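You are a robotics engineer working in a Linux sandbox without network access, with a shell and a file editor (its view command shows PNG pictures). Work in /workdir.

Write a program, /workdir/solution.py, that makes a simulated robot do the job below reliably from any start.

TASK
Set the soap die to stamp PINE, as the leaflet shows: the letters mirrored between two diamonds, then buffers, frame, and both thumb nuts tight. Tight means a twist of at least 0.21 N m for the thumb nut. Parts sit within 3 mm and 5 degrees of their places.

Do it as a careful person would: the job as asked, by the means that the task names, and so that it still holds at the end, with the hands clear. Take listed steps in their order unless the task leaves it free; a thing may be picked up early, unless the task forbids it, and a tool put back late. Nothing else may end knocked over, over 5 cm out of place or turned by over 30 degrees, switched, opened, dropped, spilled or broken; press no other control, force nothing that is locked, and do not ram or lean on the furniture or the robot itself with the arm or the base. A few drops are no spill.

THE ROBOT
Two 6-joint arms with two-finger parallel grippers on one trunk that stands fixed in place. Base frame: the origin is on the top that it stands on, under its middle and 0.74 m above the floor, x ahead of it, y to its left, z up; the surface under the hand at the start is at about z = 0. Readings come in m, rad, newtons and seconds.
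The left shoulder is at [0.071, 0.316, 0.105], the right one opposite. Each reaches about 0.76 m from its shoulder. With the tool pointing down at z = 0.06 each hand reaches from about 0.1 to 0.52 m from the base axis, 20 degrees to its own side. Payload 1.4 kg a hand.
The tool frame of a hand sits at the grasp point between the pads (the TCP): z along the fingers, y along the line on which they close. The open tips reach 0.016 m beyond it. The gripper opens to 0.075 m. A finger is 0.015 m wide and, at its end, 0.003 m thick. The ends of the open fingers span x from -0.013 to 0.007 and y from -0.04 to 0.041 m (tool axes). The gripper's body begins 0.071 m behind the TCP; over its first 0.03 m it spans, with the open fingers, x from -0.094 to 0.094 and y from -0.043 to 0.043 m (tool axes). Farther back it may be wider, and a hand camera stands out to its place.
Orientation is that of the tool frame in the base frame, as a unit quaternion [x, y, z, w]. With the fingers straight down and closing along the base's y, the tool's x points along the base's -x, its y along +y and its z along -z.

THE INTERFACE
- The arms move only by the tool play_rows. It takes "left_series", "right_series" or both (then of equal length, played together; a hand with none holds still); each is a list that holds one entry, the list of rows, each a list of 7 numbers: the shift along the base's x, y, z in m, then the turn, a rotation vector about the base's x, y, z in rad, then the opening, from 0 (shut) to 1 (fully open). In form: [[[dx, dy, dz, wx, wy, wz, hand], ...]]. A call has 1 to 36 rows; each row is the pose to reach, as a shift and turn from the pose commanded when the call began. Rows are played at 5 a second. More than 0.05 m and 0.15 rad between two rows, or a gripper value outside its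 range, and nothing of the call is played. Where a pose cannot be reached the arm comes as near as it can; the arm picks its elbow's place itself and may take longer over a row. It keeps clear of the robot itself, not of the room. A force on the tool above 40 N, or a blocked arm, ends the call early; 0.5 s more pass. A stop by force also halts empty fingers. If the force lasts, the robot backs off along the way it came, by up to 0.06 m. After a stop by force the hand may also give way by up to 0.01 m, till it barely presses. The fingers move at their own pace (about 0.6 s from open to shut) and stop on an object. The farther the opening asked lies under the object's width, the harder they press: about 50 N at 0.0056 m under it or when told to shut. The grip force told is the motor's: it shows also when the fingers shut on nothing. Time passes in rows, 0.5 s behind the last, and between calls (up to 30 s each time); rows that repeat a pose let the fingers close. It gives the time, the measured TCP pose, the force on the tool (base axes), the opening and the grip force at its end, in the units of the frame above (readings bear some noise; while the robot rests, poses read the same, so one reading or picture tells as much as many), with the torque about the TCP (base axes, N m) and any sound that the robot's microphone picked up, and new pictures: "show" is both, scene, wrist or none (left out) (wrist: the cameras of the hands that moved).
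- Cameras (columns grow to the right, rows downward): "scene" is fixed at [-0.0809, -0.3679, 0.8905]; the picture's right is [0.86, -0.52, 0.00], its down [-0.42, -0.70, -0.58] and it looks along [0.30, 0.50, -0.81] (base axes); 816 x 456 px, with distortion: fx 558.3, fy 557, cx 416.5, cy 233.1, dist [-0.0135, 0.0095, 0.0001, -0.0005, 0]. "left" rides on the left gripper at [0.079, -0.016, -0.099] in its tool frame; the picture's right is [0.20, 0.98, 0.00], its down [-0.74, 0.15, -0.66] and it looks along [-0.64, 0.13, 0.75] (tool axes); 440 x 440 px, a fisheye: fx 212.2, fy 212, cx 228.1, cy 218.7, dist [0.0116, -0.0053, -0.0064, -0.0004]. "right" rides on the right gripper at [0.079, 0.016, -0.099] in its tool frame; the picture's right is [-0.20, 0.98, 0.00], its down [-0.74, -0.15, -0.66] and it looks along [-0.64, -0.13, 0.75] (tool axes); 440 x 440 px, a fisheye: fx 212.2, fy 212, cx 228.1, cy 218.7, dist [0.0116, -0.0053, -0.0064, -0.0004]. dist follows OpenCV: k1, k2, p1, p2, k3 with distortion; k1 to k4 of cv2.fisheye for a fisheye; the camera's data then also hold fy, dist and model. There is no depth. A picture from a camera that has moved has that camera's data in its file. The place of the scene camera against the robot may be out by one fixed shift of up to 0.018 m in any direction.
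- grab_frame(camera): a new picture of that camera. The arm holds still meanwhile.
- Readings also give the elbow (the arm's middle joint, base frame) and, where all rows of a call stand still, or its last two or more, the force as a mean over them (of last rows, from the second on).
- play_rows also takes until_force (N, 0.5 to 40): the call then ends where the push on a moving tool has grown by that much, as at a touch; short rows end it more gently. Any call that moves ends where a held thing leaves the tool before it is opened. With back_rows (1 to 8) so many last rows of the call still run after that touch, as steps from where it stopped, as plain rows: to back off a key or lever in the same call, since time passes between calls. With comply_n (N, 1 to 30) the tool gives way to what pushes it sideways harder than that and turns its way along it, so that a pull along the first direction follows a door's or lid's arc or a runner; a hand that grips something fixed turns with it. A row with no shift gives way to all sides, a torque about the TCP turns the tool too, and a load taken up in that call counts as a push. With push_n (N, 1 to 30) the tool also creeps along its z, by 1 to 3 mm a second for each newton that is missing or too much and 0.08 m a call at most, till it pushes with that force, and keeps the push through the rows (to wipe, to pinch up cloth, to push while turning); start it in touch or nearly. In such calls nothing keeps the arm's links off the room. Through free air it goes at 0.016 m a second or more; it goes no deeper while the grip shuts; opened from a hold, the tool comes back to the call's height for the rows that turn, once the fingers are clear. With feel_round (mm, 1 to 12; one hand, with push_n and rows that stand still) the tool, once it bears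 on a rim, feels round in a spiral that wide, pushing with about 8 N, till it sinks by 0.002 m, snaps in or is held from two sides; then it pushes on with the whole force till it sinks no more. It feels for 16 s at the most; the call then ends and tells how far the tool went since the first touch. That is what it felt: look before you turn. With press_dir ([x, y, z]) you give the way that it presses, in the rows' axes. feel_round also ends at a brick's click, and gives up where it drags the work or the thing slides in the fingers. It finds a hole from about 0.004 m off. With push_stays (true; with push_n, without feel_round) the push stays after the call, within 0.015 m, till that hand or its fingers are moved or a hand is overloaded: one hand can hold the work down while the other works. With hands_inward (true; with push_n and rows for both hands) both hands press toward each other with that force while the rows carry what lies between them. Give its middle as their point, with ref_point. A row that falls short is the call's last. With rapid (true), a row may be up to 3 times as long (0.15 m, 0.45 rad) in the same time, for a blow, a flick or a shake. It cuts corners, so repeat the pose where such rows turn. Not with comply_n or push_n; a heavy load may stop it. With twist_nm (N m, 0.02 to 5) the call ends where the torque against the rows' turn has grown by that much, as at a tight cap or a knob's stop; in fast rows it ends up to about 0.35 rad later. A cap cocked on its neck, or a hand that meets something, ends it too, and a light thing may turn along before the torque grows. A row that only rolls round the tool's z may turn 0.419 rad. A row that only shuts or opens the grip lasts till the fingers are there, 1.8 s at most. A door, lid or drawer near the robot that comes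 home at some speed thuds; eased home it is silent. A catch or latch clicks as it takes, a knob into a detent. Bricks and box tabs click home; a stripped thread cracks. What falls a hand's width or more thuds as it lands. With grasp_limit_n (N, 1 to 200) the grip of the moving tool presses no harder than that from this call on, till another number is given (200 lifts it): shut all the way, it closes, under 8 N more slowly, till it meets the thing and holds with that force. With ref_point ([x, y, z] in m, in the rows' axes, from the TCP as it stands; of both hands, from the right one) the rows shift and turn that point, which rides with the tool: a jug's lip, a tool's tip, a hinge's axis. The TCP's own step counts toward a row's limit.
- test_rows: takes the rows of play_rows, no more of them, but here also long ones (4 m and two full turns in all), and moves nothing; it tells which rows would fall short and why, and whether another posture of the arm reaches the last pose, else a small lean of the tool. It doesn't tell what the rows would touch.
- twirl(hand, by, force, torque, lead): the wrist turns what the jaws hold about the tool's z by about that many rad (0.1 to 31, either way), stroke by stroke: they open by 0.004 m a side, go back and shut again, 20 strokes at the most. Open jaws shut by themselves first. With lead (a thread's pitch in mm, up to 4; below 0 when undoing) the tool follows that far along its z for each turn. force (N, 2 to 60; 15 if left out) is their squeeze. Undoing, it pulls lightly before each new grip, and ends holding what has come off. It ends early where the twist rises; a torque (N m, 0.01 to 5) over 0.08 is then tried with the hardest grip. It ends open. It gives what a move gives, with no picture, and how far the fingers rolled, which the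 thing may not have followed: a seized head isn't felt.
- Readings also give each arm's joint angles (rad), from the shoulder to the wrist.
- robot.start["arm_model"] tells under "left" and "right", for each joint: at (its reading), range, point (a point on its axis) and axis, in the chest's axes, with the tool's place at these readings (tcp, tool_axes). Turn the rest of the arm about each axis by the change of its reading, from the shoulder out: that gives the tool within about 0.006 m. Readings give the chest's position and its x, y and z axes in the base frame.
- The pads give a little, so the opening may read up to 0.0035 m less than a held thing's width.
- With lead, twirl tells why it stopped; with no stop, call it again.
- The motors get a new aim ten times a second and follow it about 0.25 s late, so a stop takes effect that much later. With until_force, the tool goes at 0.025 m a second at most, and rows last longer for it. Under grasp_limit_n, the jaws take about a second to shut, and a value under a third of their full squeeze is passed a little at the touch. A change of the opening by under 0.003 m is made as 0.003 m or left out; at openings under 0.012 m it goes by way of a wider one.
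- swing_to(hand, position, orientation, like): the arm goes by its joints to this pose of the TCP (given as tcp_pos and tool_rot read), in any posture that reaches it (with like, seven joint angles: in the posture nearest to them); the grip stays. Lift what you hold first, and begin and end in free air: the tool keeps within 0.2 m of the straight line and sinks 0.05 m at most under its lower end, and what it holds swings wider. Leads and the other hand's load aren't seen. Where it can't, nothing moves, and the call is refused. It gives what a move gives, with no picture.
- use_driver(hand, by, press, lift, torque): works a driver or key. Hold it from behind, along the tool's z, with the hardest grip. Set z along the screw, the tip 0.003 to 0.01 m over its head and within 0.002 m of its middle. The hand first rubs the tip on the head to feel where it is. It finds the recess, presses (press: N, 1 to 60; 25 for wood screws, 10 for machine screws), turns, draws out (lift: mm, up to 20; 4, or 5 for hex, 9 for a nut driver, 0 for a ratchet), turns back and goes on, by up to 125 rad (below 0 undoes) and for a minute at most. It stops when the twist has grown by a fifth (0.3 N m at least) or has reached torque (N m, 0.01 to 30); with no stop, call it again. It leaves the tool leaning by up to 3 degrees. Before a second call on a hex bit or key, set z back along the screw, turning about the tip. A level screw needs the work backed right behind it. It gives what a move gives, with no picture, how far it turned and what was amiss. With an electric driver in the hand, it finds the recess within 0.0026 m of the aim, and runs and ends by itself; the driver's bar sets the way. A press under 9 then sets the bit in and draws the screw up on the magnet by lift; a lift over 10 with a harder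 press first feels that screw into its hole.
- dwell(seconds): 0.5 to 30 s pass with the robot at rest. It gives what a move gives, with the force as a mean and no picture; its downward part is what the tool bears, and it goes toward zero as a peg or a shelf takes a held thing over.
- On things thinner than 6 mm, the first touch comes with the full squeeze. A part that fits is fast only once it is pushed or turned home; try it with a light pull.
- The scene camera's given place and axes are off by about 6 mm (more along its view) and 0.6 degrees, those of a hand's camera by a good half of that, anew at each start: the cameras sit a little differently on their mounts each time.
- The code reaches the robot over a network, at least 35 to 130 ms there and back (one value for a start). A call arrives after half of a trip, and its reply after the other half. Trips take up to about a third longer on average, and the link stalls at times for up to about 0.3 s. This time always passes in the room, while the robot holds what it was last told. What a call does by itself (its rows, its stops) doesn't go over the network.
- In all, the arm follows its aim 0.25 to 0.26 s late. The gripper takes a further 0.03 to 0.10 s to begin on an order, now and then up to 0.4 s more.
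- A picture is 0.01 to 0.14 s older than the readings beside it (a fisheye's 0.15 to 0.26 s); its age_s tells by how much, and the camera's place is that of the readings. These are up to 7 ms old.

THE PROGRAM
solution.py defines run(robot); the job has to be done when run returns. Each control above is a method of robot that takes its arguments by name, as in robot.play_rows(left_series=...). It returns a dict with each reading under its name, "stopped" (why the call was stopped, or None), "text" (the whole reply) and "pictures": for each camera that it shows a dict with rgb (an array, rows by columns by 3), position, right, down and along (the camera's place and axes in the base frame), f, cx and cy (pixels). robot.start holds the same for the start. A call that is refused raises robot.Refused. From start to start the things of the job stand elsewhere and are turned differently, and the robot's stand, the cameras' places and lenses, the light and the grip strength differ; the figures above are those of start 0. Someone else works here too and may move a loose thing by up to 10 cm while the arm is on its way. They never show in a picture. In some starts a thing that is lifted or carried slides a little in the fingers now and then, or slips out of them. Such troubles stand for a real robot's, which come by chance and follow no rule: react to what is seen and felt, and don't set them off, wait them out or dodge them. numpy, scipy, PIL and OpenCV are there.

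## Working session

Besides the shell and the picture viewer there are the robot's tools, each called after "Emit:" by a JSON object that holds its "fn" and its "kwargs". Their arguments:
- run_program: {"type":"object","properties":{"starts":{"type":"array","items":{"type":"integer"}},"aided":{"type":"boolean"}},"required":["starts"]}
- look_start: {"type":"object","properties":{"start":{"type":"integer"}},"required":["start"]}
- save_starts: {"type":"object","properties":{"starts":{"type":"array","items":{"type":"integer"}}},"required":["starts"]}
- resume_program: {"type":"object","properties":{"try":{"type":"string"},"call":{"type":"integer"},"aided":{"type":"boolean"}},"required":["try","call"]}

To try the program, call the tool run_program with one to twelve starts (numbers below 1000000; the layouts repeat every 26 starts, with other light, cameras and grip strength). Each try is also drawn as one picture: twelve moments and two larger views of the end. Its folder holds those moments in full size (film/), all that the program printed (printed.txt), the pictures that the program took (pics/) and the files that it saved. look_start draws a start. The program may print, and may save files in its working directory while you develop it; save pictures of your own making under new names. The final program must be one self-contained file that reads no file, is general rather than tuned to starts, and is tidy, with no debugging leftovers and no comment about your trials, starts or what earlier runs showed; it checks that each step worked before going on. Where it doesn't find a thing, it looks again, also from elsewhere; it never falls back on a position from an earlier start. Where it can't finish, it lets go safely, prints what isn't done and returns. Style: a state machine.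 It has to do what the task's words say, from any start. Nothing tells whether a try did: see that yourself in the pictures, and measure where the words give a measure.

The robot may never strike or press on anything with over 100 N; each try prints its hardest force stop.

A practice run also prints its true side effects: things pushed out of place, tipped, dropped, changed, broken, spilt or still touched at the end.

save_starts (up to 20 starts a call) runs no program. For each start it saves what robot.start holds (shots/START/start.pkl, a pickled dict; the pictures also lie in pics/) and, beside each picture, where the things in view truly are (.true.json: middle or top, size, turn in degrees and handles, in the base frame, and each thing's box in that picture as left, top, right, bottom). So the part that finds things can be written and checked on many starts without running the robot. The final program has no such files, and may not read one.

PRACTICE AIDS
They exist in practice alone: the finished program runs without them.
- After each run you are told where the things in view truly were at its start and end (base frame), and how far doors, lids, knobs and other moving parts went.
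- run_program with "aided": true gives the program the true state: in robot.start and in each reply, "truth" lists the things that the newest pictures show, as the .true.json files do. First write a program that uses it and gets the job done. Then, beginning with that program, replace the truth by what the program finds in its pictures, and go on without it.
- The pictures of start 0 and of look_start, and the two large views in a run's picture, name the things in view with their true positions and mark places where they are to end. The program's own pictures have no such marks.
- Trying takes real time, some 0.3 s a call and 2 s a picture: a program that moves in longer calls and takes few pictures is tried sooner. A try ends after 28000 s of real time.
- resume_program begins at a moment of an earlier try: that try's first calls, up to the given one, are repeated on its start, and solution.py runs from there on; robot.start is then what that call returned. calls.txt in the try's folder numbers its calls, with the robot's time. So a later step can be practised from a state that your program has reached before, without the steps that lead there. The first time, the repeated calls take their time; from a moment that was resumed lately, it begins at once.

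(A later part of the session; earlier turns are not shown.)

Emit:
{"fn": "run_program", "kwargs": {"starts": [0,1,2,4,5,7,8,13,14,18,19,23], "aided": true}}

```text
start 0: the program ran to its end; ended at 987 s after 575 calls; force stops 0; side effects: none; picture: runs/021_start0/film.png
truly, at the start (base frame, m): letter n type block middle [0.224, 0.458, 0.019], turned -64.0 degrees; diamond type block middle [0.246, 0.406, 0.019], turned -69.0 degrees; letter p type block middle [0.268, 0.355, 0.019], turned 111.0 degrees; letter e type block middle [0.303, 0.431, 0.019], turned -71.0 degrees; letter i type block middle [0.325, 0.379, 0.019], turned -66.0 degrees; diamond type block middle [0.382, 0.404, 0.019], turned -63.0 degrees; die frame middle [0.366, -0.193, 0.017], turned -81.0 degrees; rubber buffer middle [0.256, -0.008, 0.011], turned 4.0 degrees; rubber buffer middle [0.227, -0.092, 0.014], turned -123.0 degrees; thumb nut middle [0.196, -0.139, 0.016], turned -123.0 degrees; thumb nut middle [0.166, -0.186, 0.016], turned -123.0 degrees; letter l type block middle [0.281, 0.482, 0.019], turned -65.0 degrees; frame rest middle [0.366, -0.193, 0.007], turned -81.0 degrees; letter t type block middle [0.338, 0.507, 0.019], turned 114.0 degrees; type tray middle [0.303, 0.431, 0.006], turned -67.0 degrees; letter h type block middle [0.36, 0.455, 0.019], turned -70.0 degrees
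truly, at the end (base frame, m): letter n type block middle [0.32, 0.163, 0.026], turned -89.0 degrees; diamond type block middle [0.32, 0.085, 0.026], turned -90.0 degrees; letter p type block middle [0.32, 0.111, 0.026], turned -90.0 degrees; letter e type block middle [0.32, 0.189, 0.026], turned -90.0 degrees; letter i type block middle [0.32, 0.137, 0.026], turned -90.0 degrees; diamond type block middle [0.32, 0.215, 0.026], turned -90.0 degrees; die frame middle [0.366, -0.193, 0.017], turned -81.0 degrees; rubber buffer middle [0.321, 0.249, 0.026], turned 115.0 degrees; rubber buffer middle [0.221, 0.09, 0.006], turned -112.0 degrees; thumb nut middle [0.197, -0.138, 0.016], turned -123.0 degrees; thumb nut middle [0.167, -0.185, 0.016], turned -123.0 degrees; letter l type block middle [0.281, 0.482, 0.019], turned -65.0 degrees; type tray middle [0.303, 0.431, 0.006], turned -67.0 degrees; letter h type block middle [0.36, 0.455, 0.019], turned -70.0 degrees; letter t type block middle [0.338, 0.507, 0.019], turned 114.0 degrees; frame rest middle [0.366, -0.193, 0.007], turned -81.0 degrees
left buffer: the part is not on its seat
left buffer: the part does not go home
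left buffer: the part does not go home
left buffer: the part does not go home
left buffer: the part does not go home
left buffer: the part does not go home
left buffer: the part does not go home
left buffer: the part does not go home
left buffer: the part does not go home
left buffer: the part does not go home
Not done: left buffer, right buffer, frame, left thumb nut, right thumb nut, tightening the left thumb nut, tightening the right thumb nut.

start 1: the program ran to its end; ended at 1142 s after 703 calls; force stops 0; side effects: none; picture: runs/021_start1/film.png
truly, at the start (base frame, m): letter n type block middle [0.196, 0.075, 0.019], turned -99.0 degrees; diamond type block middle [0.185, 0.02, 0.019], turned -104.0 degrees; letter p type block middle [0.173, -0.035, 0.019], turned 76.0 degrees; letter e type block middle [0.246, 0.007, 0.019], turned -106.0 degrees; letter i type block middle [0.234, -0.048, 0.019], turned -101.0 degrees; diamond type block middle [0.295, -0.061, 0.019], turned -98.0 degrees; die frame middle [0.237, -0.646, 0.017], turned -100.0 degrees; rubber buffer middle [0.002, -0.502, 0.014], turned -65.0 degrees; rubber buffer middle [0.026, -0.553, 0.014], turned -65.0 degrees; thumb nut middle [0.05, -0.603, 0.016], turned -65.0 degrees; thumb nut middle [0.074, -0.654, 0.016], turned -65.0 degrees; soap die leaflet middle [0.474, -0.398, 0.133], turned -101.0 degrees; tall cup middle [0.57, 0.25, 0.048], turned -90.0 degrees; letter h type block middle [0.306, -0.006, 0.019], turned -105.0 degrees; letter t type block middle [0.318, 0.049, 0.019], turned 79.0 degrees; type tray middle [0.246, 0.007, 0.006], turned -102.0 degrees
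truly, at the end (base frame, m): letter n type block middle [0.22, -0.287, 0.026], turned -90.0 degrees; diamond type block middle [0.22, -0.365, 0.026], turned -90.0 degrees; letter p type block middle [0.22, -0.339, 0.026], turned -90.0 degrees; letter e type block middle [0.22, -0.261, 0.026], turned -90.0 degrees; letter i type block middle [0.22, -0.313, 0.026], turned -91.0 degrees; diamond type block middle [0.22, -0.235, 0.026], turned -91.0 degrees; die frame middle [0.237, -0.646, 0.017], turned -100.0 degrees; rubber buffer middle [0.22, -0.201, 0.026], turned 99.0 degrees; rubber buffer middle [0.148, -0.129, 0.006], turned 81.0 degrees; thumb nut middle [0.05, -0.603, 0.016], turned -65.0 degrees; thumb nut middle [0.074, -0.654, 0.016], turned -65.0 degrees; soap die leaflet middle [0.474, -0.398, 0.133], turned -101.0 degrees; frame rest middle [0.237, -0.646, 0.007], turned -100.0 degrees; peg board middle [0.038, -0.578, 0.008], turned -65.0 degrees; letter l type block middle [0.257, 0.062, 0.019], turned -100.0 degrees; tall cup middle [0.57, 0.25, 0.048], turned -90.0 degrees
I in pocket 4: the part does not go in
left buffer: the part is not on its seat
left buffer: the part does not go home
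left buffer: the part does not go home
left buffer: the part does not go home
left buffer: the part does not go home
left buffer: the part does not go home
left buffer: the part does not go home
left buffer: the part does not go home
left buffer: the part does not go home
left buffer: the part does not go home
Not done: left buffer, right buffer, frame, left thumb nut, right thumb nut, tightening the left thumb nut, tightening the right thumb nut.

start 2: the program ran to its end; ended at 980 s after 574 calls; force stops 0; side effects: none; picture: runs/021_start2/film.png
truly, at the start (base frame, m): letter n type block middle [0.17, 0.067, 0.019], turned -64.0 degrees; diamond type block middle [0.192, 0.015, 0.019], turned -69.0 degrees; letter p type block middle [0.213, -0.037, 0.019], turned 111.0 degrees; letter e type block middle [0.249, 0.039, 0.019], turned -71.0 degrees; letter i type block middle [0.27, -0.013, 0.019], turned -66.0 degrees; diamond type block middle [0.328, 0.011, 0.019], turned -63.0 degrees; die frame middle [0.465, -0.567, 0.017], turned -66.0 degrees; rubber buffer middle [0.192, -0.339, 0.006], turned 7.0 degrees; rubber buffer middle [0.175, -0.569, 0.014], turned -75.0 degrees; thumb nut middle [0.189, -0.623, 0.016], turned -75.0 degrees; thumb nut middle [0.204, -0.677, 0.016], turned -75.0 degrees; letter t type block middle [0.284, 0.114, 0.019], turned 114.0 degrees; soap die leaflet middle [0.622, -0.202, 0.133], turned -96.0 degrees; letter h type block middle [0.306, 0.063, 0.019], turned -70.0 degrees; tall cup middle [0.67, 0.3, 0.048], turned -90.0 degrees; letter l type block middle [0.227, 0.09, 0.019], turned -65.0 degrees
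truly, at the end (base frame, m): letter n type block middle [0.32, -0.237, 0.026], turned -90.0 degrees; diamond type block middle [0.32, -0.315, 0.026], turned -90.0 degrees; letter p type block middle [0.32, -0.289, 0.026], turned -91.0 degrees; letter e type block middle [0.32, -0.211, 0.026], turned -90.0 degrees; letter i type block middle [0.32, -0.263, 0.026], turned -90.0 degrees; diamond type block middle [0.32, -0.185, 0.026], turned -91.0 degrees; die frame middle [0.465, -0.567, 0.017], turned -66.0 degrees; rubber buffer middle [0.32, -0.151, 0.026], turned 106.0 degrees; rubber buffer middle [0.226, -0.146, 0.006], turned 21.0 degrees; thumb nut middle [0.189, -0.623, 0.016], turned -75.0 degrees; thumb nut middle [0.204, -0.677, 0.016], turned -75.0 degrees; peg board middle [0.182, -0.596, 0.008], turned -75.0 degrees; frame rest middle [0.465, -0.567, 0.007], turned -66.0 degrees; letter t type block middle [0.284, 0.114, 0.019], turned 114.0 degrees; letter l type block middle [0.227, 0.09, 0.019], turned -65.0 degrees; letter h type block middle [0.306, 0.063, 0.019], turned -70.0 degrees
left buffer: the part is not on its seat
left buffer: the part does not go home
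left buffer: the part does not go home
left buffer: the part does not go home
left buffer: the part does not go home
left buffer: the part does not go home
left buffer: the part does not go home
left buffer: the part does not go home
left buffer: the part does not go home
left buffer: the part does not go home
Not done: left buffer, right buffer, frame, left thumb nut, right thumb nut, tightening the left thumb nut, tightening the right thumb nut.

start 4: the program ran to its end; ended at 1162 s after 671 calls; force stops 0; side effects: none; picture: runs/021_start4/film.png
truly, at the start (base frame, m): letter n type block middle [0.19, 0.527, 0.019], turned -95.0 degrees; diamond type block middle [0.182, 0.472, 0.019], turned -100.0 degrees; letter p type block middle [0.175, 0.416, 0.019], turned 80.0 degrees; letter e type block middle [0.244, 0.463, 0.019], turned -102.0 degrees; letter i type block middle [0.236, 0.408, 0.019], turned -97.0 degrees; diamond type block middle [0.298, 0.4, 0.019], turned -94.0 degrees; die frame middle [0.415, -0.173, 0.017], turned -125.0 degrees; rubber buffer middle [0.123, -0.017, 0.014], turned -111.0 degrees; rubber buffer middle [0.147, -0.076, 0.014], turned -86.0 degrees; thumb nut middle [0.151, -0.131, 0.016], turned -86.0 degrees; thumb nut middle [0.153, -0.221, 0.012], turned 15.0 degrees; letter l type block middle [0.251, 0.519, 0.019], turned -96.0 degrees; type tray middle [0.244, 0.463, 0.006], turned -98.0 degrees; frame rest middle [0.415, -0.173, 0.007], turned -125.0 degrees; letter t type block middle [0.313, 0.511, 0.019], turned 83.0 degrees; letter h type block middle [0.305, 0.455, 0.019], turned -101.0 degrees
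truly, at the end (base frame, m): letter n type block middle [0.32, 0.163, 0.026], turned -90.0 degrees; diamond type block middle [0.32, 0.085, 0.026], turned -90.0 degrees; letter p type block middle [0.32, 0.111, 0.026], turned -91.0 degrees; letter e type block middle [0.32, 0.189, 0.026], turned -90.0 degrees; letter i type block middle [0.32, 0.137, 0.026], turned -90.0 degrees; diamond type block middle [0.32, 0.215, 0.026], turned -91.0 degrees; die frame middle [0.415, -0.173, 0.017], turned -125.0 degrees; rubber buffer middle [0.32, 0.249, 0.026], turned -7.0 degrees; rubber buffer middle [0.223, 0.039, 0.006], turned -83.0 degrees; thumb nut middle [0.151, -0.131, 0.016], turned -86.0 degrees; thumb nut middle [0.153, -0.221, 0.011], turned 16.0 degrees; letter h type block middle [0.305, 0.455, 0.019], turned -101.0 degrees; type tray middle [0.244, 0.463, 0.006], turned -98.0 degrees; letter l type block middle [0.251, 0.519, 0.019], turned -96.0 degrees; letter t type block middle [0.313, 0.511, 0.019], turned 83.0 degrees; frame rest middle [0.415, -0.173, 0.007], turned -125.0 degrees
left buffer: the part is not on its seat
left buffer: the part does not go home
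left buffer: the part does not go home
left buffer: the part does not go home
left buffer: the part does not go home
left buffer: the part does not go home
left buffer: the part does not go home
left buffer: the part does not go home
left buffer: the part does not go home
left buffer: the part does not go home
Not done: left buffer, right buffer, frame, left thumb nut, right thumb nut, tightening the left thumb nut, tightening the right thumb nut.

start 5: the program ran to its end; ended at 1022 s after 602 calls; force stops 0; side effects: none; picture: runs/021_start5/film.png
truly, at the start (base frame, m): letter n type block middle [0.196, 0.653, 0.019], turned -122.0 degrees; diamond type block middle [0.164, 0.607, 0.019], turned -127.0 degrees; letter p type block middle [0.132, 0.561, 0.019], turned 53.0 degrees; letter e type block middle [0.215, 0.571, 0.019], turned -129.0 degrees; letter i type block middle [0.183, 0.525, 0.019], turned -124.0 degrees; diamond type block middle [0.234, 0.49, 0.019], turned -121.0 degrees; die frame middle [0.447, -0.058, 0.017], turned -86.0 degrees; rubber buffer middle [0.228, 0.002, 0.014], turned -74.0 degrees; rubber buffer middle [0.243, -0.052, 0.014], turned -74.0 degrees; thumb nut middle [0.259, -0.106, 0.016], turned -74.0 degrees; thumb nut middle [0.266, -0.182, 0.016], turned 110.0 degrees; frame rest middle [0.447, -0.058, 0.007], turned -86.0 degrees; herb soap bar middle [0.65, -0.27, 0.018], turned -82.0 degrees; soap die leaflet middle [0.621, 0.112, 0.133], turned -93.0 degrees; peg board middle [0.251, -0.079, 0.008], turned -74.0 degrees; letter h type block middle [0.266, 0.536, 0.019], turned -128.0 degrees
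truly, at the end (base frame, m): letter n type block middle [0.32, 0.263, 0.026], turned -90.0 degrees; diamond type block middle [0.32, 0.185, 0.026], turned -91.0 degrees; letter p type block middle [0.32, 0.211, 0.026], turned -91.0 degrees; letter e type block middle [0.32, 0.289, 0.026], turned -90.0 degrees; letter i type block middle [0.32, 0.237, 0.026], turned -90.0 degrees; diamond type block middle [0.32, 0.315, 0.026], turned -91.0 degrees; die frame middle [0.447, -0.058, 0.017], turned -86.0 degrees; rubber buffer middle [0.321, 0.35, 0.026], turned 43.0 degrees; rubber buffer middle [0.305, 0.074, 0.006], turned -60.0 degrees; thumb nut middle [0.258, -0.105, 0.016], turned -74.0 degrees; thumb nut middle [0.266, -0.181, 0.016], turned 110.0 degrees; letter h type block middle [0.266, 0.536, 0.019], turned -128.0 degrees; letter t type block middle [0.298, 0.582, 0.019], turned 56.0 degrees; type tray middle [0.215, 0.571, 0.006], turned -125.0 degrees; peg board middle [0.251, -0.078, 0.008], turned -74.0 degrees; frame rest middle [0.447, -0.058, 0.007], turned -86.0 degrees
left buffer: the part is not on its seat
left buffer: the part does not go home
left buffer: the part does not go home
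left buffer: the part does not go home
left buffer: the part does not go home
left buffer: the part does not go home
left buffer: the part does not go home
left buffer: the part does not go home
left buffer: the part does not go home
left buffer: the part does not go home
Not done: left buffer, right buffer, frame, left thumb nut, right thumb nut, tightening the left thumb nut, tightening the right thumb nut.

start 7: the program ran to its end; ended at 1086 s after 641 calls; force stops 0; side effects: none; picture: runs/021_start7/film.png
truly, at the start (base frame, m): letter n type block middle [0.2, 0.06, 0.019], turned -57.0 degrees; diamond type block middle [0.228, 0.011, 0.019], turned -62.0 degrees; letter p type block middle [0.255, -0.038, 0.019], turned 118.0 degrees; letter e type block middle [0.281, 0.042, 0.019], turned -64.0 degrees; letter i type block middle [0.309, -0.007, 0.019], turned -59.0 degrees; diamond type block middle [0.363, 0.024, 0.019], turned -56.0 degrees; die frame middle [0.457, -0.587, 0.017], turned -105.0 degrees; rubber buffer middle [0.225, -0.505, 0.014], turned -130.0 degrees; rubber buffer middle [0.22, -0.555, 0.014], turned -112.0 degrees; thumb nut middle [0.18, -0.603, 0.016], turned 16.0 degrees; thumb nut middle [0.178, -0.659, 0.016], turned -112.0 degrees; letter t type block middle [0.307, 0.121, 0.019], turned 121.0 degrees; letter h type block middle [0.335, 0.072, 0.019], turned -63.0 degrees; soap die leaflet middle [0.62, -0.167, 0.133], turned -102.0 degrees; letter l type block middle [0.254, 0.09, 0.019], turned -58.0 degrees; tall cup middle [0.67, 0.3, 0.048], turned -90.0 degrees
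truly, at the end (base frame, m): letter n type block middle [0.32, -0.237, 0.026], turned -90.0 degrees; diamond type block middle [0.32, -0.315, 0.026], turned -91.0 degrees; letter p type block middle [0.32, -0.289, 0.026], turned -90.0 degrees; letter e type block middle [0.32, -0.211, 0.026], turned -90.0 degrees; letter i type block middle [0.32, -0.263, 0.026], turned -90.0 degrees; diamond type block middle [0.32, -0.185, 0.026], turned -91.0 degrees; die frame middle [0.457, -0.587, 0.017], turned -105.0 degrees; rubber buffer middle [0.32, -0.151, 0.026], turned -26.0 degrees; rubber buffer middle [0.282, -0.44, 0.006], turned -98.0 degrees; thumb nut middle [0.18, -0.604, 0.016], turned 16.0 degrees; thumb nut middle [0.177, -0.661, 0.016], turned -112.0 degrees; peg board middle [0.209, -0.584, 0.008], turned -112.0 degrees; frame rest middle [0.457, -0.587, 0.007], turned -105.0 degrees; letter t type block middle [0.307, 0.121, 0.019], turned 121.0 degrees; letter l type block middle [0.254, 0.09, 0.019], turned -58.0 degrees; letter h type block middle [0.335, 0.072, 0.019], turned -63.0 degrees
left buffer: the part is not on its seat
left buffer: the part does not go home
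left buffer: the part does not go home
left buffer: the part does not go home
left buffer: the part does not go home
left buffer: the part does not go home
left buffer: the part does not go home
left buffer: the part does not go home
left buffer: the part does not go home
left buffer: the part does not go home
Not done: left buffer, right buffer, frame, left thumb nut, right thumb nut, tightening the left thumb nut, tightening the right thumb nut.

start 8: the program ran to its end; ended at 1775 s after 1006 calls; force stops 0; side effects: none; picture: runs/021_start8/film.png
truly, at the start (base frame, m): letter n type block middle [0.18, 0.033, 0.019], turned -78.0 degrees; diamond type block middle [0.189, -0.022, 0.019], turned -83.0 degrees; letter p type block middle [0.197, -0.078, 0.019], turned 97.0 degrees; letter e type block middle [0.25, -0.013, 0.019], turned -85.0 degrees; letter i type block middle [0.259, -0.068, 0.019], turned -80.0 degrees; diamond type block middle [0.32, -0.059, 0.019], turned -77.0 degrees; die frame middle [0.393, -0.58, 0.017], turned -54.0 degrees; rubber buffer middle [0.066, -0.491, 0.011], turned 80.0 degrees; rubber buffer middle [0.115, -0.566, 0.014], turned -68.0 degrees; thumb nut middle [0.136, -0.618, 0.016], turned -68.0 degrees; thumb nut middle [0.156, -0.69, 0.016], turned 28.0 degrees; soap die leaflet middle [0.522, -0.183, 0.133], turned -94.0 degrees; tall cup middle [0.62, 0.25, 0.048], turned -90.0 degrees; letter t type block middle [0.303, 0.052, 0.019], turned 100.0 degrees; frame rest middle [0.393, -0.58, 0.007], turned -54.0 degrees; letter l type block middle [0.242, 0.043, 0.019], turned -79.0 degrees
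truly, at the end (base frame, m): letter n type block middle [0.27, -0.288, 0.026], turned -90.0 degrees; diamond type block middle [0.246, -0.52, 0.014], turned 135.0 degrees; letter p type block middle [0.27, -0.339, 0.026], turned -91.0 degrees; letter e type block middle [0.27, -0.262, 0.027], turned -90.0 degrees; letter i type block middle [0.27, -0.313, 0.026], turned -90.0 degrees; diamond type block middle [0.271, -0.235, 0.027], turned -90.0 degrees; die frame middle [0.393, -0.58, 0.017], turned -54.0 degrees; rubber buffer middle [0.066, -0.491, 0.011], turned 80.0 degrees; rubber buffer middle [0.115, -0.566, 0.014], turned -68.0 degrees; thumb nut middle [0.136, -0.618, 0.016], turned -68.0 degrees; thumb nut middle [0.156, -0.69, 0.016], turned 28.0 degrees; peg board middle [0.125, -0.592, 0.008], turned -68.0 degrees; frame rest middle [0.393, -0.58, 0.007], turned -54.0 degrees; soap die leaflet middle [0.522, -0.183, 0.133], turned -94.0 degrees; letter t type block middle [0.303, 0.052, 0.019], turned 100.0 degrees; letter l type block middle [0.242, 0.043, 0.019], turned -79.0 degrees
I in pocket 4: the part does not go home
E in pocket 2: the part does not go home
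diamond in pocket 1: the part is not on its seat
diamond in pocket 1: the part does not go in
diamond in pocket 1: the part does not go in
diamond in pocket 1: the part does not go in
diamond in pocket 1: the part does not go in
diamond in pocket 1: the part does not go in
diamond in pocket 1: the part does not go in
diamond in pocket 1: the part does not go in
diamond in pocket 1: the fingers do not get round the part
diamond in pocket 1: the fingers do not get round the part
Not done: diamond in pocket 1, diamond in pocket 6, left buffer, right buffer, frame, left thumb nut, right thumb nut, tightening the left thumb nut, tightening the right thumb nut.

start 13: the program ran to its end; ended at 1728 s after 1011 calls; force stops 0; side effects: none; picture: runs/021_start13/film.png
truly, at the start (base frame, m): letter n type block middle [0.157, 0.58, 0.019], turned -86.0 degrees; diamond type block middle [0.159, 0.524, 0.019], turned -91.0 degrees; letter p type block middle [0.16, 0.468, 0.019], turned 89.0 degrees; letter e type block middle [0.221, 0.525, 0.019], turned -93.0 degrees; letter i type block middle [0.222, 0.469, 0.019], turned -88.0 degrees; diamond type block middle [0.284, 0.471, 0.019], turned -85.0 degrees; die frame middle [0.501, 0.013, 0.017], turned -58.0 degrees; rubber buffer middle [0.231, 0.103, 0.014], turned -89.0 degrees; rubber buffer middle [0.232, 0.047, 0.014], turned -89.0 degrees; thumb nut middle [0.232, -0.009, 0.016], turned -89.0 degrees; thumb nut middle [0.215, -0.069, 0.016], turned -17.0 degrees; soap die leaflet middle [0.585, 0.372, 0.133], turned -96.0 degrees; letter h type block middle [0.283, 0.527, 0.019], turned -92.0 degrees; herb soap bar middle [0.65, -0.27, 0.018], turned -82.0 degrees; type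 tray middle [0.221, 0.525, 0.006], turned -89.0 degrees; frame rest middle [0.501, 0.013, 0.007], turned -58.0 degrees
truly, at the end (base frame, m): letter n type block middle [0.32, 0.263, 0.026], turned -90.0 degrees; diamond type block middle [0.32, 0.074, 0.014], turned 134.0 degrees; letter p type block middle [0.32, 0.211, 0.026], turned -90.0 degrees; letter e type block middle [0.32, 0.288, 0.027], turned -90.0 degrees; letter i type block middle [0.32, 0.237, 0.026], turned -90.0 degrees; diamond type block middle [0.321, 0.315, 0.027], turned -90.0 degrees; die frame middle [0.501, 0.013, 0.017], turned -58.0 degrees; rubber buffer middle [0.231, 0.103, 0.014], turned -89.0 degrees; rubber buffer middle [0.232, 0.047, 0.014], turned -89.0 degrees; thumb nut middle [0.232, -0.009, 0.016], turned -89.0 degrees; thumb nut middle [0.215, -0.069, 0.016], turned -17.0 degrees; letter h type block middle [0.283, 0.527, 0.019], turned -92.0 degrees; type tray middle [0.221, 0.525, 0.006], turned -89.0 degrees; letter t type block middle [0.281, 0.583, 0.019], turned 92.0 degrees; letter l type block middle [0.219, 0.581, 0.019], turned -87.0 degrees; soap die leaflet middle [0.585, 0.372, 0.133], turned -96.0 degrees
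diamond in pocket 1: the part is not on its seat
diamond in pocket 1: the part does not go in
diamond in pocket 1: the part does not go in
diamond in pocket 1: the part does not go in
diamond in pocket 1: the part does not go in
diamond in pocket 1: the part does not go in
diamond in pocket 1: the fingers do not get round the part
diamond in pocket 1: the part does not go in
diamond in pocket 1: the part does not go in
diamond in pocket 1: the part does not go in
Not done: diamond in pocket 1, diamond in pocket 6, left buffer, right buffer, frame, left thumb nut, right thumb nut, tightening the left thumb nut, tightening the right thumb nut.

start 14: the program ran to its end; ended at 1304 s after 821 calls; force stops 0; side effects: none; picture: runs/021_start14/film.png
truly, at the start (base frame, m): letter n type block middle [0.119, 0.074, 0.019], turned -25.0 degrees; diamond type block middle [0.168, 0.047, 0.019], turned -30.0 degrees; letter p type block middle [0.218, 0.021, 0.019], turned 150.0 degrees; letter e type block middle [0.198, 0.102, 0.019], turned -32.0 degrees; letter i type block middle [0.247, 0.076, 0.019], turned -27.0 degrees; diamond type block middle [0.276, 0.13, 0.019], turned -24.0 degrees; die frame middle [0.636, -0.33, 0.017], turned -51.0 degrees; rubber buffer middle [0.37, -0.349, 0.014], turned 46.0 degrees; rubber buffer middle [0.421, -0.354, 0.014], turned -58.0 degrees; thumb nut middle [0.491, -0.382, 0.016], turned -12.0 degrees; thumb nut middle [0.546, -0.393, 0.016], turned -12.0 degrees; peg board middle [0.463, -0.376, 0.008], turned -12.0 degrees; letter h type block middle [0.227, 0.157, 0.019], turned -31.0 degrees; letter t type block middle [0.177, 0.183, 0.019], turned 153.0 degrees; frame rest middle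 [0.636, -0.33, 0.007], turned -51.0 degrees; tall cup middle [0.226, 0.509, 0.048], turned -45.0 degrees
truly, at the end (base frame, m): letter n type block middle [0.358, -0.118, 0.026], turned -45.0 degrees; diamond type block middle [0.321, -0.081, 0.026], turned -45.0 degrees; letter p type block middle [0.395, -0.155, 0.026], turned -45.0 degrees; letter e type block middle [0.34, -0.1, 0.026], turned -45.0 degrees; letter i type block middle [0.377, -0.137, 0.026], turned -45.0 degrees; diamond type block middle [0.413, -0.174, 0.026], turned -45.0 degrees; die frame middle [0.636, -0.33, 0.017], turned -51.0 degrees; rubber buffer middle [0.298, -0.057, 0.026], turned 164.0 degrees; rubber buffer middle [0.225, -0.16, 0.006], turned -23.0 degrees; thumb nut middle [0.491, -0.382, 0.016], turned -12.0 degrees; thumb nut middle [0.546, -0.393, 0.016], turned -12.0 degrees; tall cup middle [0.226, 0.509, 0.048], turned -45.0 degrees; letter t type block middle [0.177, 0.183, 0.019], turned 153.0 degrees; peg board middle [0.463, -0.376, 0.008], turned -12.0 degrees; letter h type block middle [0.227, 0.157, 0.019], turned -31.0 degrees; letter l type block middle [0.148, 0.128, 0.019], turned -26.0 degrees
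I in pocket 4: stopped in row 7 (right hand): the held thing left the tool; the commanded pose is now the measured one
left buffer: the part is not on its seat
left buffer: the part does not go home
left buffer: the part does not go home
left buffer: the part does not go home
left buffer: the part does not go home
left buffer: the part does not go home
left buffer: the part does not go home
left buffer: the part does not go home
left buffer: the part does not go in
left buffer: the part does not go in
Not done: left buffer, right buffer, frame, left thumb nut, right thumb nut, tightening the left thumb nut, tightening the right thumb nut.

start 18: the program ran to its end; ended at 381 s after 163 calls; force stops 0; side effects: none; picture: runs/021_start18/film.png
truly, at the start (base frame, m): letter n type block middle [0.321, 0.22, 0.019], turned -85.0 degrees; diamond type block middle [0.323, 0.164, 0.019], turned -90.0 degrees; letter p type block middle [0.324, 0.108, 0.019], turned 90.0 degrees; letter e type block middle [0.385, 0.166, 0.019], turned -92.0 degrees; letter i type block middle [0.386, 0.11, 0.019], turned -87.0 degrees; diamond type block middle [0.448, 0.111, 0.019], turned -84.0 degrees; die frame middle [0.307, -0.511, 0.017], turned -81.0 degrees; rubber buffer middle [0.162, -0.376, 0.014], turned -10.0 degrees; rubber buffer middle [0.167, -0.457, 0.014], turned -75.0 degrees; thumb nut middle [0.181, -0.511, 0.016], turned -75.0 degrees; thumb nut middle [0.208, -0.595, 0.012], turned 90.0 degrees; letter l type block middle [0.383, 0.221, 0.019], turned -86.0 degrees; letter t type block middle [0.445, 0.223, 0.019], turned 93.0 degrees; letter h type block middle [0.446, 0.167, 0.019], turned -91.0 degrees; type tray middle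 [0.385, 0.166, 0.006], turned -88.0 degrees; frame rest middle [0.307, -0.511, 0.007], turned -81.0 degrees
truly, at the end (base frame, m): letter n type block middle [0.321, 0.22, 0.019], turned -85.0 degrees; diamond type block middle [0.323, 0.164, 0.019], turned -90.0 degrees; letter p type block middle [0.32, -0.189, 0.026], turned -90.0 degrees; letter e type block middle [0.385, 0.166, 0.019], turned -92.0 degrees; letter i type block middle [0.386, 0.11, 0.019], turned -87.0 degrees; diamond type block middle [0.448, 0.111, 0.019], turned -84.0 degrees; die frame middle [0.307, -0.511, 0.017], turned -81.0 degrees; rubber buffer middle [0.162, -0.376, 0.014], turned -10.0 degrees; rubber buffer middle [0.167, -0.457, 0.014], turned -75.0 degrees; thumb nut middle [0.181, -0.511, 0.016], turned -75.0 degrees; thumb nut middle [0.208, -0.595, 0.012], turned 90.0 degrees; frame rest middle [0.307, -0.511, 0.007], turned -81.0 degrees; peg board middle [0.174, -0.484, 0.008], turned -75.0 degrees; letter l type block middle [0.383, 0.221, 0.019], turned -86.0 degrees; letter t type block middle [0.445, 0.223, 0.019], turned 93.0 degrees; type tray middle [0.385, 0.166, 0.006], turned -88.0 degrees
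I in pocket 4: the part is not where it was
I in pocket 4: the part is not where it was
I in pocket 4: the part is not where it was
I in pocket 4: the part is not where it was
I in pocket 4: the part is not where it was
I in pocket 4: the part is not where it was
I in pocket 4: the part is not where it was
I in pocket 4: the part is not where it was
I in pocket 4: the part is not where it was
I in pocket 4: the part is not where it was
Not done: I in pocket 4, N in pocket 3, E in pocket 2, diamond in pocket 1, diamond in pocket 6, left buffer, right buffer, frame, left thumb nut, right thumb nut, tightening the left thumb nut, tightening the right thumb nut.

start 19: the program ran to its end; ended at 1071 s after 648 calls; force stops 0; side effects: none; picture: runs/021_start19/film.png
truly, at the start (base frame, m): letter n type block middle [0.253, 0.598, 0.019], turned -58.0 degrees; diamond type block middle [0.28, 0.55, 0.019], turned -63.0 degrees; letter p type block middle [0.308, 0.501, 0.019], turned 117.0 degrees; letter e type block middle [0.334, 0.58, 0.019], turned -65.0 degrees; letter i type block middle [0.362, 0.531, 0.019], turned -60.0 degrees; diamond type block middle [0.416, 0.561, 0.019], turned -57.0 degrees; die frame middle [0.377, -0.039, 0.017], turned -96.0 degrees; rubber buffer middle [0.246, -0.001, 0.014], turned -112.0 degrees; rubber buffer middle [0.225, -0.053, 0.014], turned -112.0 degrees; thumb nut middle [0.204, -0.105, 0.016], turned -112.0 degrees; thumb nut middle [0.153, -0.184, 0.01], turned -14.0 degrees; letter l type block middle [0.307, 0.629, 0.019], turned -59.0 degrees; type tray middle [0.334, 0.58, 0.006], turned -61.0 degrees; letter t type block middle [0.361, 0.659, 0.019], turned 120.0 degrees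; letter h type block middle [0.388, 0.61, 0.019], turned -64.0 degrees; herb soap bar middle [0.65, -0.27, 0.018], turned -82.0 degrees
truly, at the end (base frame, m): letter n type block middle [0.32, 0.263, 0.026], turned -91.0 degrees; diamond type block middle [0.32, 0.315, 0.026], turned -90.0 degrees; letter p type block middle [0.32, 0.211, 0.026], turned -90.0 degrees; letter e type block middle [0.32, 0.289, 0.026], turned -89.0 degrees; letter i type block middle [0.32, 0.237, 0.026], turned -90.0 degrees; diamond type block middle [0.32, 0.185, 0.026], turned -90.0 degrees; die frame middle [0.377, -0.039, 0.017], turned -96.0 degrees; rubber buffer middle [0.32, 0.349, 0.026], turned 0.0 degrees; rubber buffer middle [0.192, 0.51, 0.006], turned 14.0 degrees; thumb nut middle [0.203, -0.105, 0.016], turned -112.0 degrees; thumb nut middle [0.153, -0.184, 0.01], turned -14.0 degrees; type tray middle [0.334, 0.58, 0.006], turned -61.0 degrees; letter l type block middle [0.307, 0.629, 0.019], turned -59.0 degrees; letter h type block middle [0.388, 0.61, 0.019], turned -64.0 degrees; letter t type block middle [0.361, 0.659, 0.019], turned 120.0 degrees; peg board middle [0.214, -0.079, 0.008], turned -112.0 degrees
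left buffer: the part is not on its seat
left buffer: the part does not go home
left buffer: the part does not go home
left buffer: the part does not go home
left buffer: the part does not go home
left buffer: the part does not go home
left buffer: the part does not go home
left buffer: the part does not go home
left buffer: the part does not go home
left buffer: the part does not go home
Not done: left buffer, right buffer, frame, left thumb nut, right thumb nut, tightening the left thumb nut, tightening the right thumb nut.

start 23: the program ran to its end; ended at 825 s after 564 calls; force stops 0; side effects: none; picture: runs/021_start23/film.png
truly, at the start (base frame, m): letter n type block middle [0.239, 0.091, 0.019], turned -80.0 degrees; diamond type block middle [0.246, 0.036, 0.019], turned -85.0 degrees; letter p type block middle [0.253, -0.02, 0.019], turned 95.0 degrees; letter e type block middle [0.308, 0.044, 0.019], turned -87.0 degrees; letter i type block middle [0.315, -0.012, 0.019], turned -82.0 degrees; diamond type block middle [0.376, -0.004, 0.019], turned -79.0 degrees; die frame middle [0.327, -0.559, 0.017], turned -106.0 degrees; rubber buffer middle [0.156, -0.329, 0.01], turned 7.0 degrees; rubber buffer middle [0.185, -0.419, 0.014], turned -76.0 degrees; thumb nut middle [0.199, -0.473, 0.016], turned -76.0 degrees; thumb nut middle [0.212, -0.528, 0.016], turned -76.0 degrees; peg board middle [0.192, -0.446, 0.008], turned -76.0 degrees; frame rest middle [0.327, -0.559, 0.007], turned -106.0 degrees; letter t type block middle [0.362, 0.107, 0.019], turned 98.0 degrees; letter l type block middle [0.301, 0.099, 0.019], turned -81.0 degrees; letter h type block middle [0.369, 0.051, 0.019], turned -86.0 degrees
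truly, at the end (base frame, m): letter n type block middle [0.32, -0.237, 0.026], turned -90.0 degrees; diamond type block middle [0.32, -0.315, 0.026], turned -91.0 degrees; letter p type block middle [0.32, -0.289, 0.026], turned -90.0 degrees; letter e type block middle [0.32, -0.211, 0.026], turned -90.0 degrees; letter i type block middle [0.32, -0.263, 0.026], turned -90.0 degrees; diamond type block middle [0.32, -0.185, 0.026], turned -91.0 degrees; die frame middle [0.327, -0.559, 0.017], turned -106.0 degrees; rubber buffer middle [0.156, -0.329, 0.01], turned 7.0 degrees; rubber buffer middle [0.319, -0.15, 0.026], turned 18.0 degrees; thumb nut middle [0.198, -0.473, 0.016], turned -76.0 degrees; thumb nut middle [0.212, -0.528, 0.016], turned -76.0 degrees; peg board middle [0.192, -0.446, 0.008], turned -76.0 degrees; frame rest middle [0.327, -0.559, 0.007], turned -106.0 degrees; letter l type block middle [0.301, 0.099, 0.019], turned -81.0 degrees; letter t type block middle [0.362, 0.107, 0.019], turned 98.0 degrees; type tray middle [0.308, 0.044, 0.006], turned -83.0 degrees
left buffer: there is no way to take the part
left buffer: the part is not on its seat
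left buffer: there is no way to take the part
left buffer: there is no way to take the part
left buffer: there is no way to take the part
left buffer: there is no way to take the part
left buffer: there is no way to take the part
left buffer: there is no way to take the part
left buffer: there is no way to take the part
left buffer: there is no way to take the part
Not done: left buffer, right buffer, frame, left thumb nut, right thumb nut, tightening the left thumb nut, tightening the right thumb nut.
```

```bash
cd /workdir
cat exp/dev.py; cat rp.py; for s in 0 2 5; do grep -nE "check|not on" runs/021_start$s/log.txt | head -12; done
```

```text
def F(f): return f"{f.support:.2f}/{f.count}"
def V(v): return str((np.asarray(v)*1e3).round().astype(int).tolist()).replace(' ','')
def S(step): return ' '.join('%.1f'%x for x in np.asarray(step)*[1e3,1e3,1e3,1/DEG,1/DEG,1/DEG])
def print(*a): log('  !!',*a); builtins.print(*a)
def rel_truth(s,c):
    t=truth_of(s.rec,key_of(c.shape),c.body.place)
    return 'tz %.0f tilt %s'%(t[0][0][2]-c.body.place[2]*1e3,t[0][2]) if t else ''
class Dev(Job):
    def after(s,name,nxt=None):
        m=s.move; x=''
        if nxt in('recover','report') and name not in('finish',): name+=' FAILED'; x=(F(s.last)+' off '+S(s.off)) if hasattr(s,'off') else ''
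        if name in('choose','locate','carry','run_down','insert','press_home','accept','survey','learn_arms'): return
        if name=='feel_height': x='%.1f'%(s.felt*1e3)
        if name=='examine': x=f"{V(s.last.T[:3,3])} lean {lean(s.last.T)/DEG:.0f} {F(s.last)} {truth_of(s.rec,key_of(s.step.shape),s.last.T[:3,3])}"
        if name=='search': x=[V(b.place) for b in s.candidates()]
        if name=='plan': x=f"{m.arm.side} {'final' if m.final else 'RELAY'} cost {m.cost:.1f} lean {np.arctan2(-m.hold[0,2],-m.hold[2,2])/DEG:.0f} x {m.hold[0,3]*1e3:.0f} {V(m.start[:3,3])}->{V(m.goal[:3,3])} j6 {m.arm.solve(m.start@m.hold)[0][5]/DEG:.0f} {m.arm.solve(m.goal@m.hold)[0][5]/DEG:.0f}"
        if name=='reach': x=f"{S(step_to(s.part.T@m.hold,m.arm.tool))} {F(s.last)} moved {S(step_to(m.start,s.part.T))}"
        if name=='grasp': x=f"held {S(step_to(inv(m.hold),s.carried.T))} {F(s.last)} open {m.arm.opening} F {s.rig.reply[m.arm.side+'_grasp_force']}"
        if name=='aim': x=f"miss {S(step_to(s.target,m.arm.tool))}"
        if name=='lay_down': x=f"taken {s.taken:.2f} {truth_of(s.rec,key_of(s.step.shape),s.clue[:3,3])}"
        if name in('check','check_nut'): x=f"{F(s.last)} off {S(s.off)} {truth_of(s.rec,key_of(s.step.shape),s.step.seat(s.scene.die.T)[:3,3])}"
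        if name=='reach_nut': x=f"{s.turner.arm.side} {s.turner.first/DEG:.0f}..{s.turner.last/DEG:.0f} r {s.turner.arm.radius(s.step.body.place):.3f}"
        if name=='tighten': x=f"turns {s.turns:.1f} idle {s.idle:.2f} {np.round(s.twists,2).tolist()}"
        if name=='take_stock': x=' '.join(b.shape.name[:3]+V(b.place) for b in [s.scene.die]+s.scene.loose)
        log(s.rec.n,'%.0fs'%s.rig.reply['time_s'],s.step.name[:9],name,x)
    def note_dab(s,off): log('   dab',S(off),'rim',round(s.step.rim*1e3),'Fz',s.rig.reply[s.move.arm.side+'_ft_force'][2])
    def sight_carried(s):
        v=Job.sight_carried(s); c=s.carried; a,b=c.fits; ref=inv(s.move.hold)
        log('     held',s.rec.n,S(step_to(ref,c.T)),F(a),'| slid',S(step_to(ref,inv(v.tool)@b.T)),F(b),'px %.1f'%c.shift,'ADOPTED' if c.shift>2 else '',rel_truth(s,c))
        return v
class Exp(Dev): pass
def run(robot): drive(Exp,robot)
"""Run(name): replay of a dev run. .view(call), .truth(call,key,near), .job(call); draw(view,bodies)"""
import pickle,glob,re,cv2,numpy as np,lib
from lib import *
np.set_printoptions(linewidth=200,suppress=True,precision=1)
SH={s.name:s for s in [DIE,TRAY,BOARD,PEG,STUD,FRAME,BUFFER,NUT,*BLOCKS.values()]}
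def S(step): return ' '.join('%.1f'%x for x in np.asarray(step)*[1e3,1e3,1e3,1/DEG,1/DEG,1/DEG])
def F(f): return f"{f.support:.2f}/{f.count}"
class U(pickle.Unpickler):
    def persistent_load(s,k): return SH[k[1]] if k[0]=='shape' else None if k[0]=='rec' else getattr(lib,k[1],lib.Job)
class Run:
    def __init__(s,name):
        s.dir=glob.glob('/workdir/runs/'+name)[0]; s.L=pickle.load(open(s.dir+'/log.pkl','rb')); s.base=s.L[0][1].get('base',0)
        s.snaps=sorted(int(re.findall(r'state_(\d+)',f)[0]) for f in glob.glob(s.dir+'/state_*.pkl')); s.j=s.job(0); s.arms={a.side:a for a in s.j.rig.arms}
    def job(s,call):
        n=max([k for k in s.snaps if k<=call] or s.snaps[:1]); return U(open(f'{s.dir}/state_{n}.pkl','rb')).load()[0]
    def pics(s,tags=None): return [i+s.base for i,e in enumerate(s.L) if e[0]=='grab_frame' and (not tags or e[3]['tag'] in tags)]
    def tag(s,call): return s.L[call-s.base][3]['tag']
    def view(s,call):
        i=call-s.base
        while s.L[i][0]!='grab_frame': i-=1
        e=s.L[i]; side=e[1]['camera']; arm=s.arms[side]; k=i
        while side+'_joint angles' not in s.L[k][2]: k-=1
        arm.read(s.L[k][2]); arm.command=e[3][side]; p=dict(e[2]['pictures'][side]); p['rgb']=cv2.imdecode(p['rgb'],1)
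        v=View(arm,p); v.call=i+s.base; v.T=e[2].get('truth') or []; return v
def truth(v,key,near):
    T=[t for t in v.T if key in t['name']]
    return min(T,key=lambda t:np.linalg.norm(np.array(t['centre'])-near)) if T else None
def key_of(shape): return {'frame':'die frame','buffer':'buffer','thumb nut':'nut','diamond':'diamond'}.get(shape.name,'letter '+shape.name.lower())
def draw(v,bodies=(),at=None,half=45,k=6,text='',blockers=(),gain=1):
    c=np.round(v.project(at if at is not None else bodies[0].place)).astype(int); im=cv2.copyMakeBorder(v.raw[...,::-1],half,half,half,half,0)
    c=c.clip(0,439); im=cv2.resize(np.clip(im[c[1]:c[1]+2*half,c[0]:c[0]+2*half]*float(gain),0,255).astype(np.uint8),None,fx=k,fy=k,interpolation=cv2.INTER_CUBIC)
    for b,col in zip(bodies,[(0,255,0),(255,0,255),(255,255,0)]*9):
        m=match_edges(v,b.shape.edges,b.T,2,blockers)
        if m is not None:
            for p in (v.project(apply(b.T,m[0]))-c+half+.5)*k: cv2.circle(im,(int(p[0]),int(p[1])),1,col,-1)
    cv2.putText(im,f'{v.call} {text}',(4,14),0,.5,(255,255,255),1); return im
def show(ims,cols):
    ims=list(ims)+[0*ims[0]]*(-len(ims)%cols); cv2.imwrite('/workdir/tmp/s.png',np.vstack([np.hstack(ims[i:i+cols]) for i in range(0,len(ims),cols)]))
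12:65 116s P in pock check 0.78/106 off 0.1 -0.0 -0.1 0.3 -0.2 -0.3 [([320, 111, 26], -90.0, 0)]
24:94 155s I in pock check 0.72/92 off 0.0 -0.5 0.0 0.2 -0.2 0.2 [([320, 137, 26], -90.0, 0)]
34:117 186s N in pock check 0.78/120 off 0.7 -0.9 0.2 -0.2 -0.5 0.2 [([320, 163, 26], -90.0, 0)]
44:140 216s E in pock check 0.78/121 off 0.1 -1.2 0.1 0.0 -0.2 0.1 [([320, 189, 26], -90.0, 0)]
56:169 254s diamond i check 0.72/80 off 0.3 -0.3 0.0 0.1 -0.1 -0.9 [([320, 215, 26], -90.0, 0)]
68:197 289s diamond i check 0.84/72 off 0.7 0.1 -0.2 0.2 -0.8 0.4 [([320, 85, 26], -90.0, 0)]
79:  !! left buffer: the part is not on its seat
80:231 362s left buff check FAILED 0.99/21 off -0.3 0.3 -0.0 -0.0 -0.1 0.1
12:66 127s P in pock check 0.85/105 off 0.0 -0.1 -0.3 -0.3 -0.7 0.7 [([320, -289, 26], -90.0, 0)]
22:90 158s I in pock check 0.75/92 off -0.4 0.3 -0.5 0.1 -0.3 -0.4 [([320, -263, 26], -90.0, 0)]
38:133 224s N in pock check 0.75/114 off 0.5 0.2 -0.1 0.2 -0.2 0.4 [([320, -237, 26], -90.0, 0)]
48:157 259s E in pock check 0.84/113 off 0.1 0.2 -0.2 0.3 -0.6 0.2 [([320, -211, 26], -90.0, 0)]
58:182 294s diamond i check 0.82/74 off 0.6 -0.1 -0.1 0.4 -0.2 -0.2 [([320, -185, 26], -91.0, 0)]
68:205 327s diamond i check 0.68/80 off 0.2 -0.1 0.1 -0.1 -0.5 -0.3 [([320, -315, 26], -90.0, 0)]
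79:  !! left buffer: the part is not on its seat
80:239 386s left buff check FAILED 0.99/19 off 0.2 -0.1 -0.0 0.1 0.1 -0.0
14:69 117s P in pock check 0.90/106 off 0.3 0.6 -0.2 0.2 -0.3 0.7 [([320, 211, 26], -90.0, 0)]
25:94 151s I in pock check 0.86/80 off -0.3 0.6 -0.3 0.2 -0.4 0.1 [([320, 237, 26], -90.0, 0)]
36:119 186s N in pock check 0.78/112 off -0.4 -0.4 -0.4 0.1 -0.4 -0.2 [([320, 263, 26], -90.0, 0)]
46:144 220s E in pock check 0.86/115 off -0.2 0.5 -0.4 0.1 -0.4 -0.3 [([320, 289, 26], -90.0, 0)]
57:169 251s diamond i check 0.87/64 off -0.3 0.0 -0.2 0.1 -0.2 -0.7 [([320, 315, 26], -91.0, 0)]
71:203 298s diamond i check 0.71/80 off -0.2 -0.1 -0.3 -0.1 -0.1 -0.5 [([320, 185, 26], -91.0, 0)]
84:  !! left buffer: the part is not on its seat
85:242 366s left buff check FAILED 0.99/20 off -0.1 -0.5 -0.1 0.1 0.1 0.0
```

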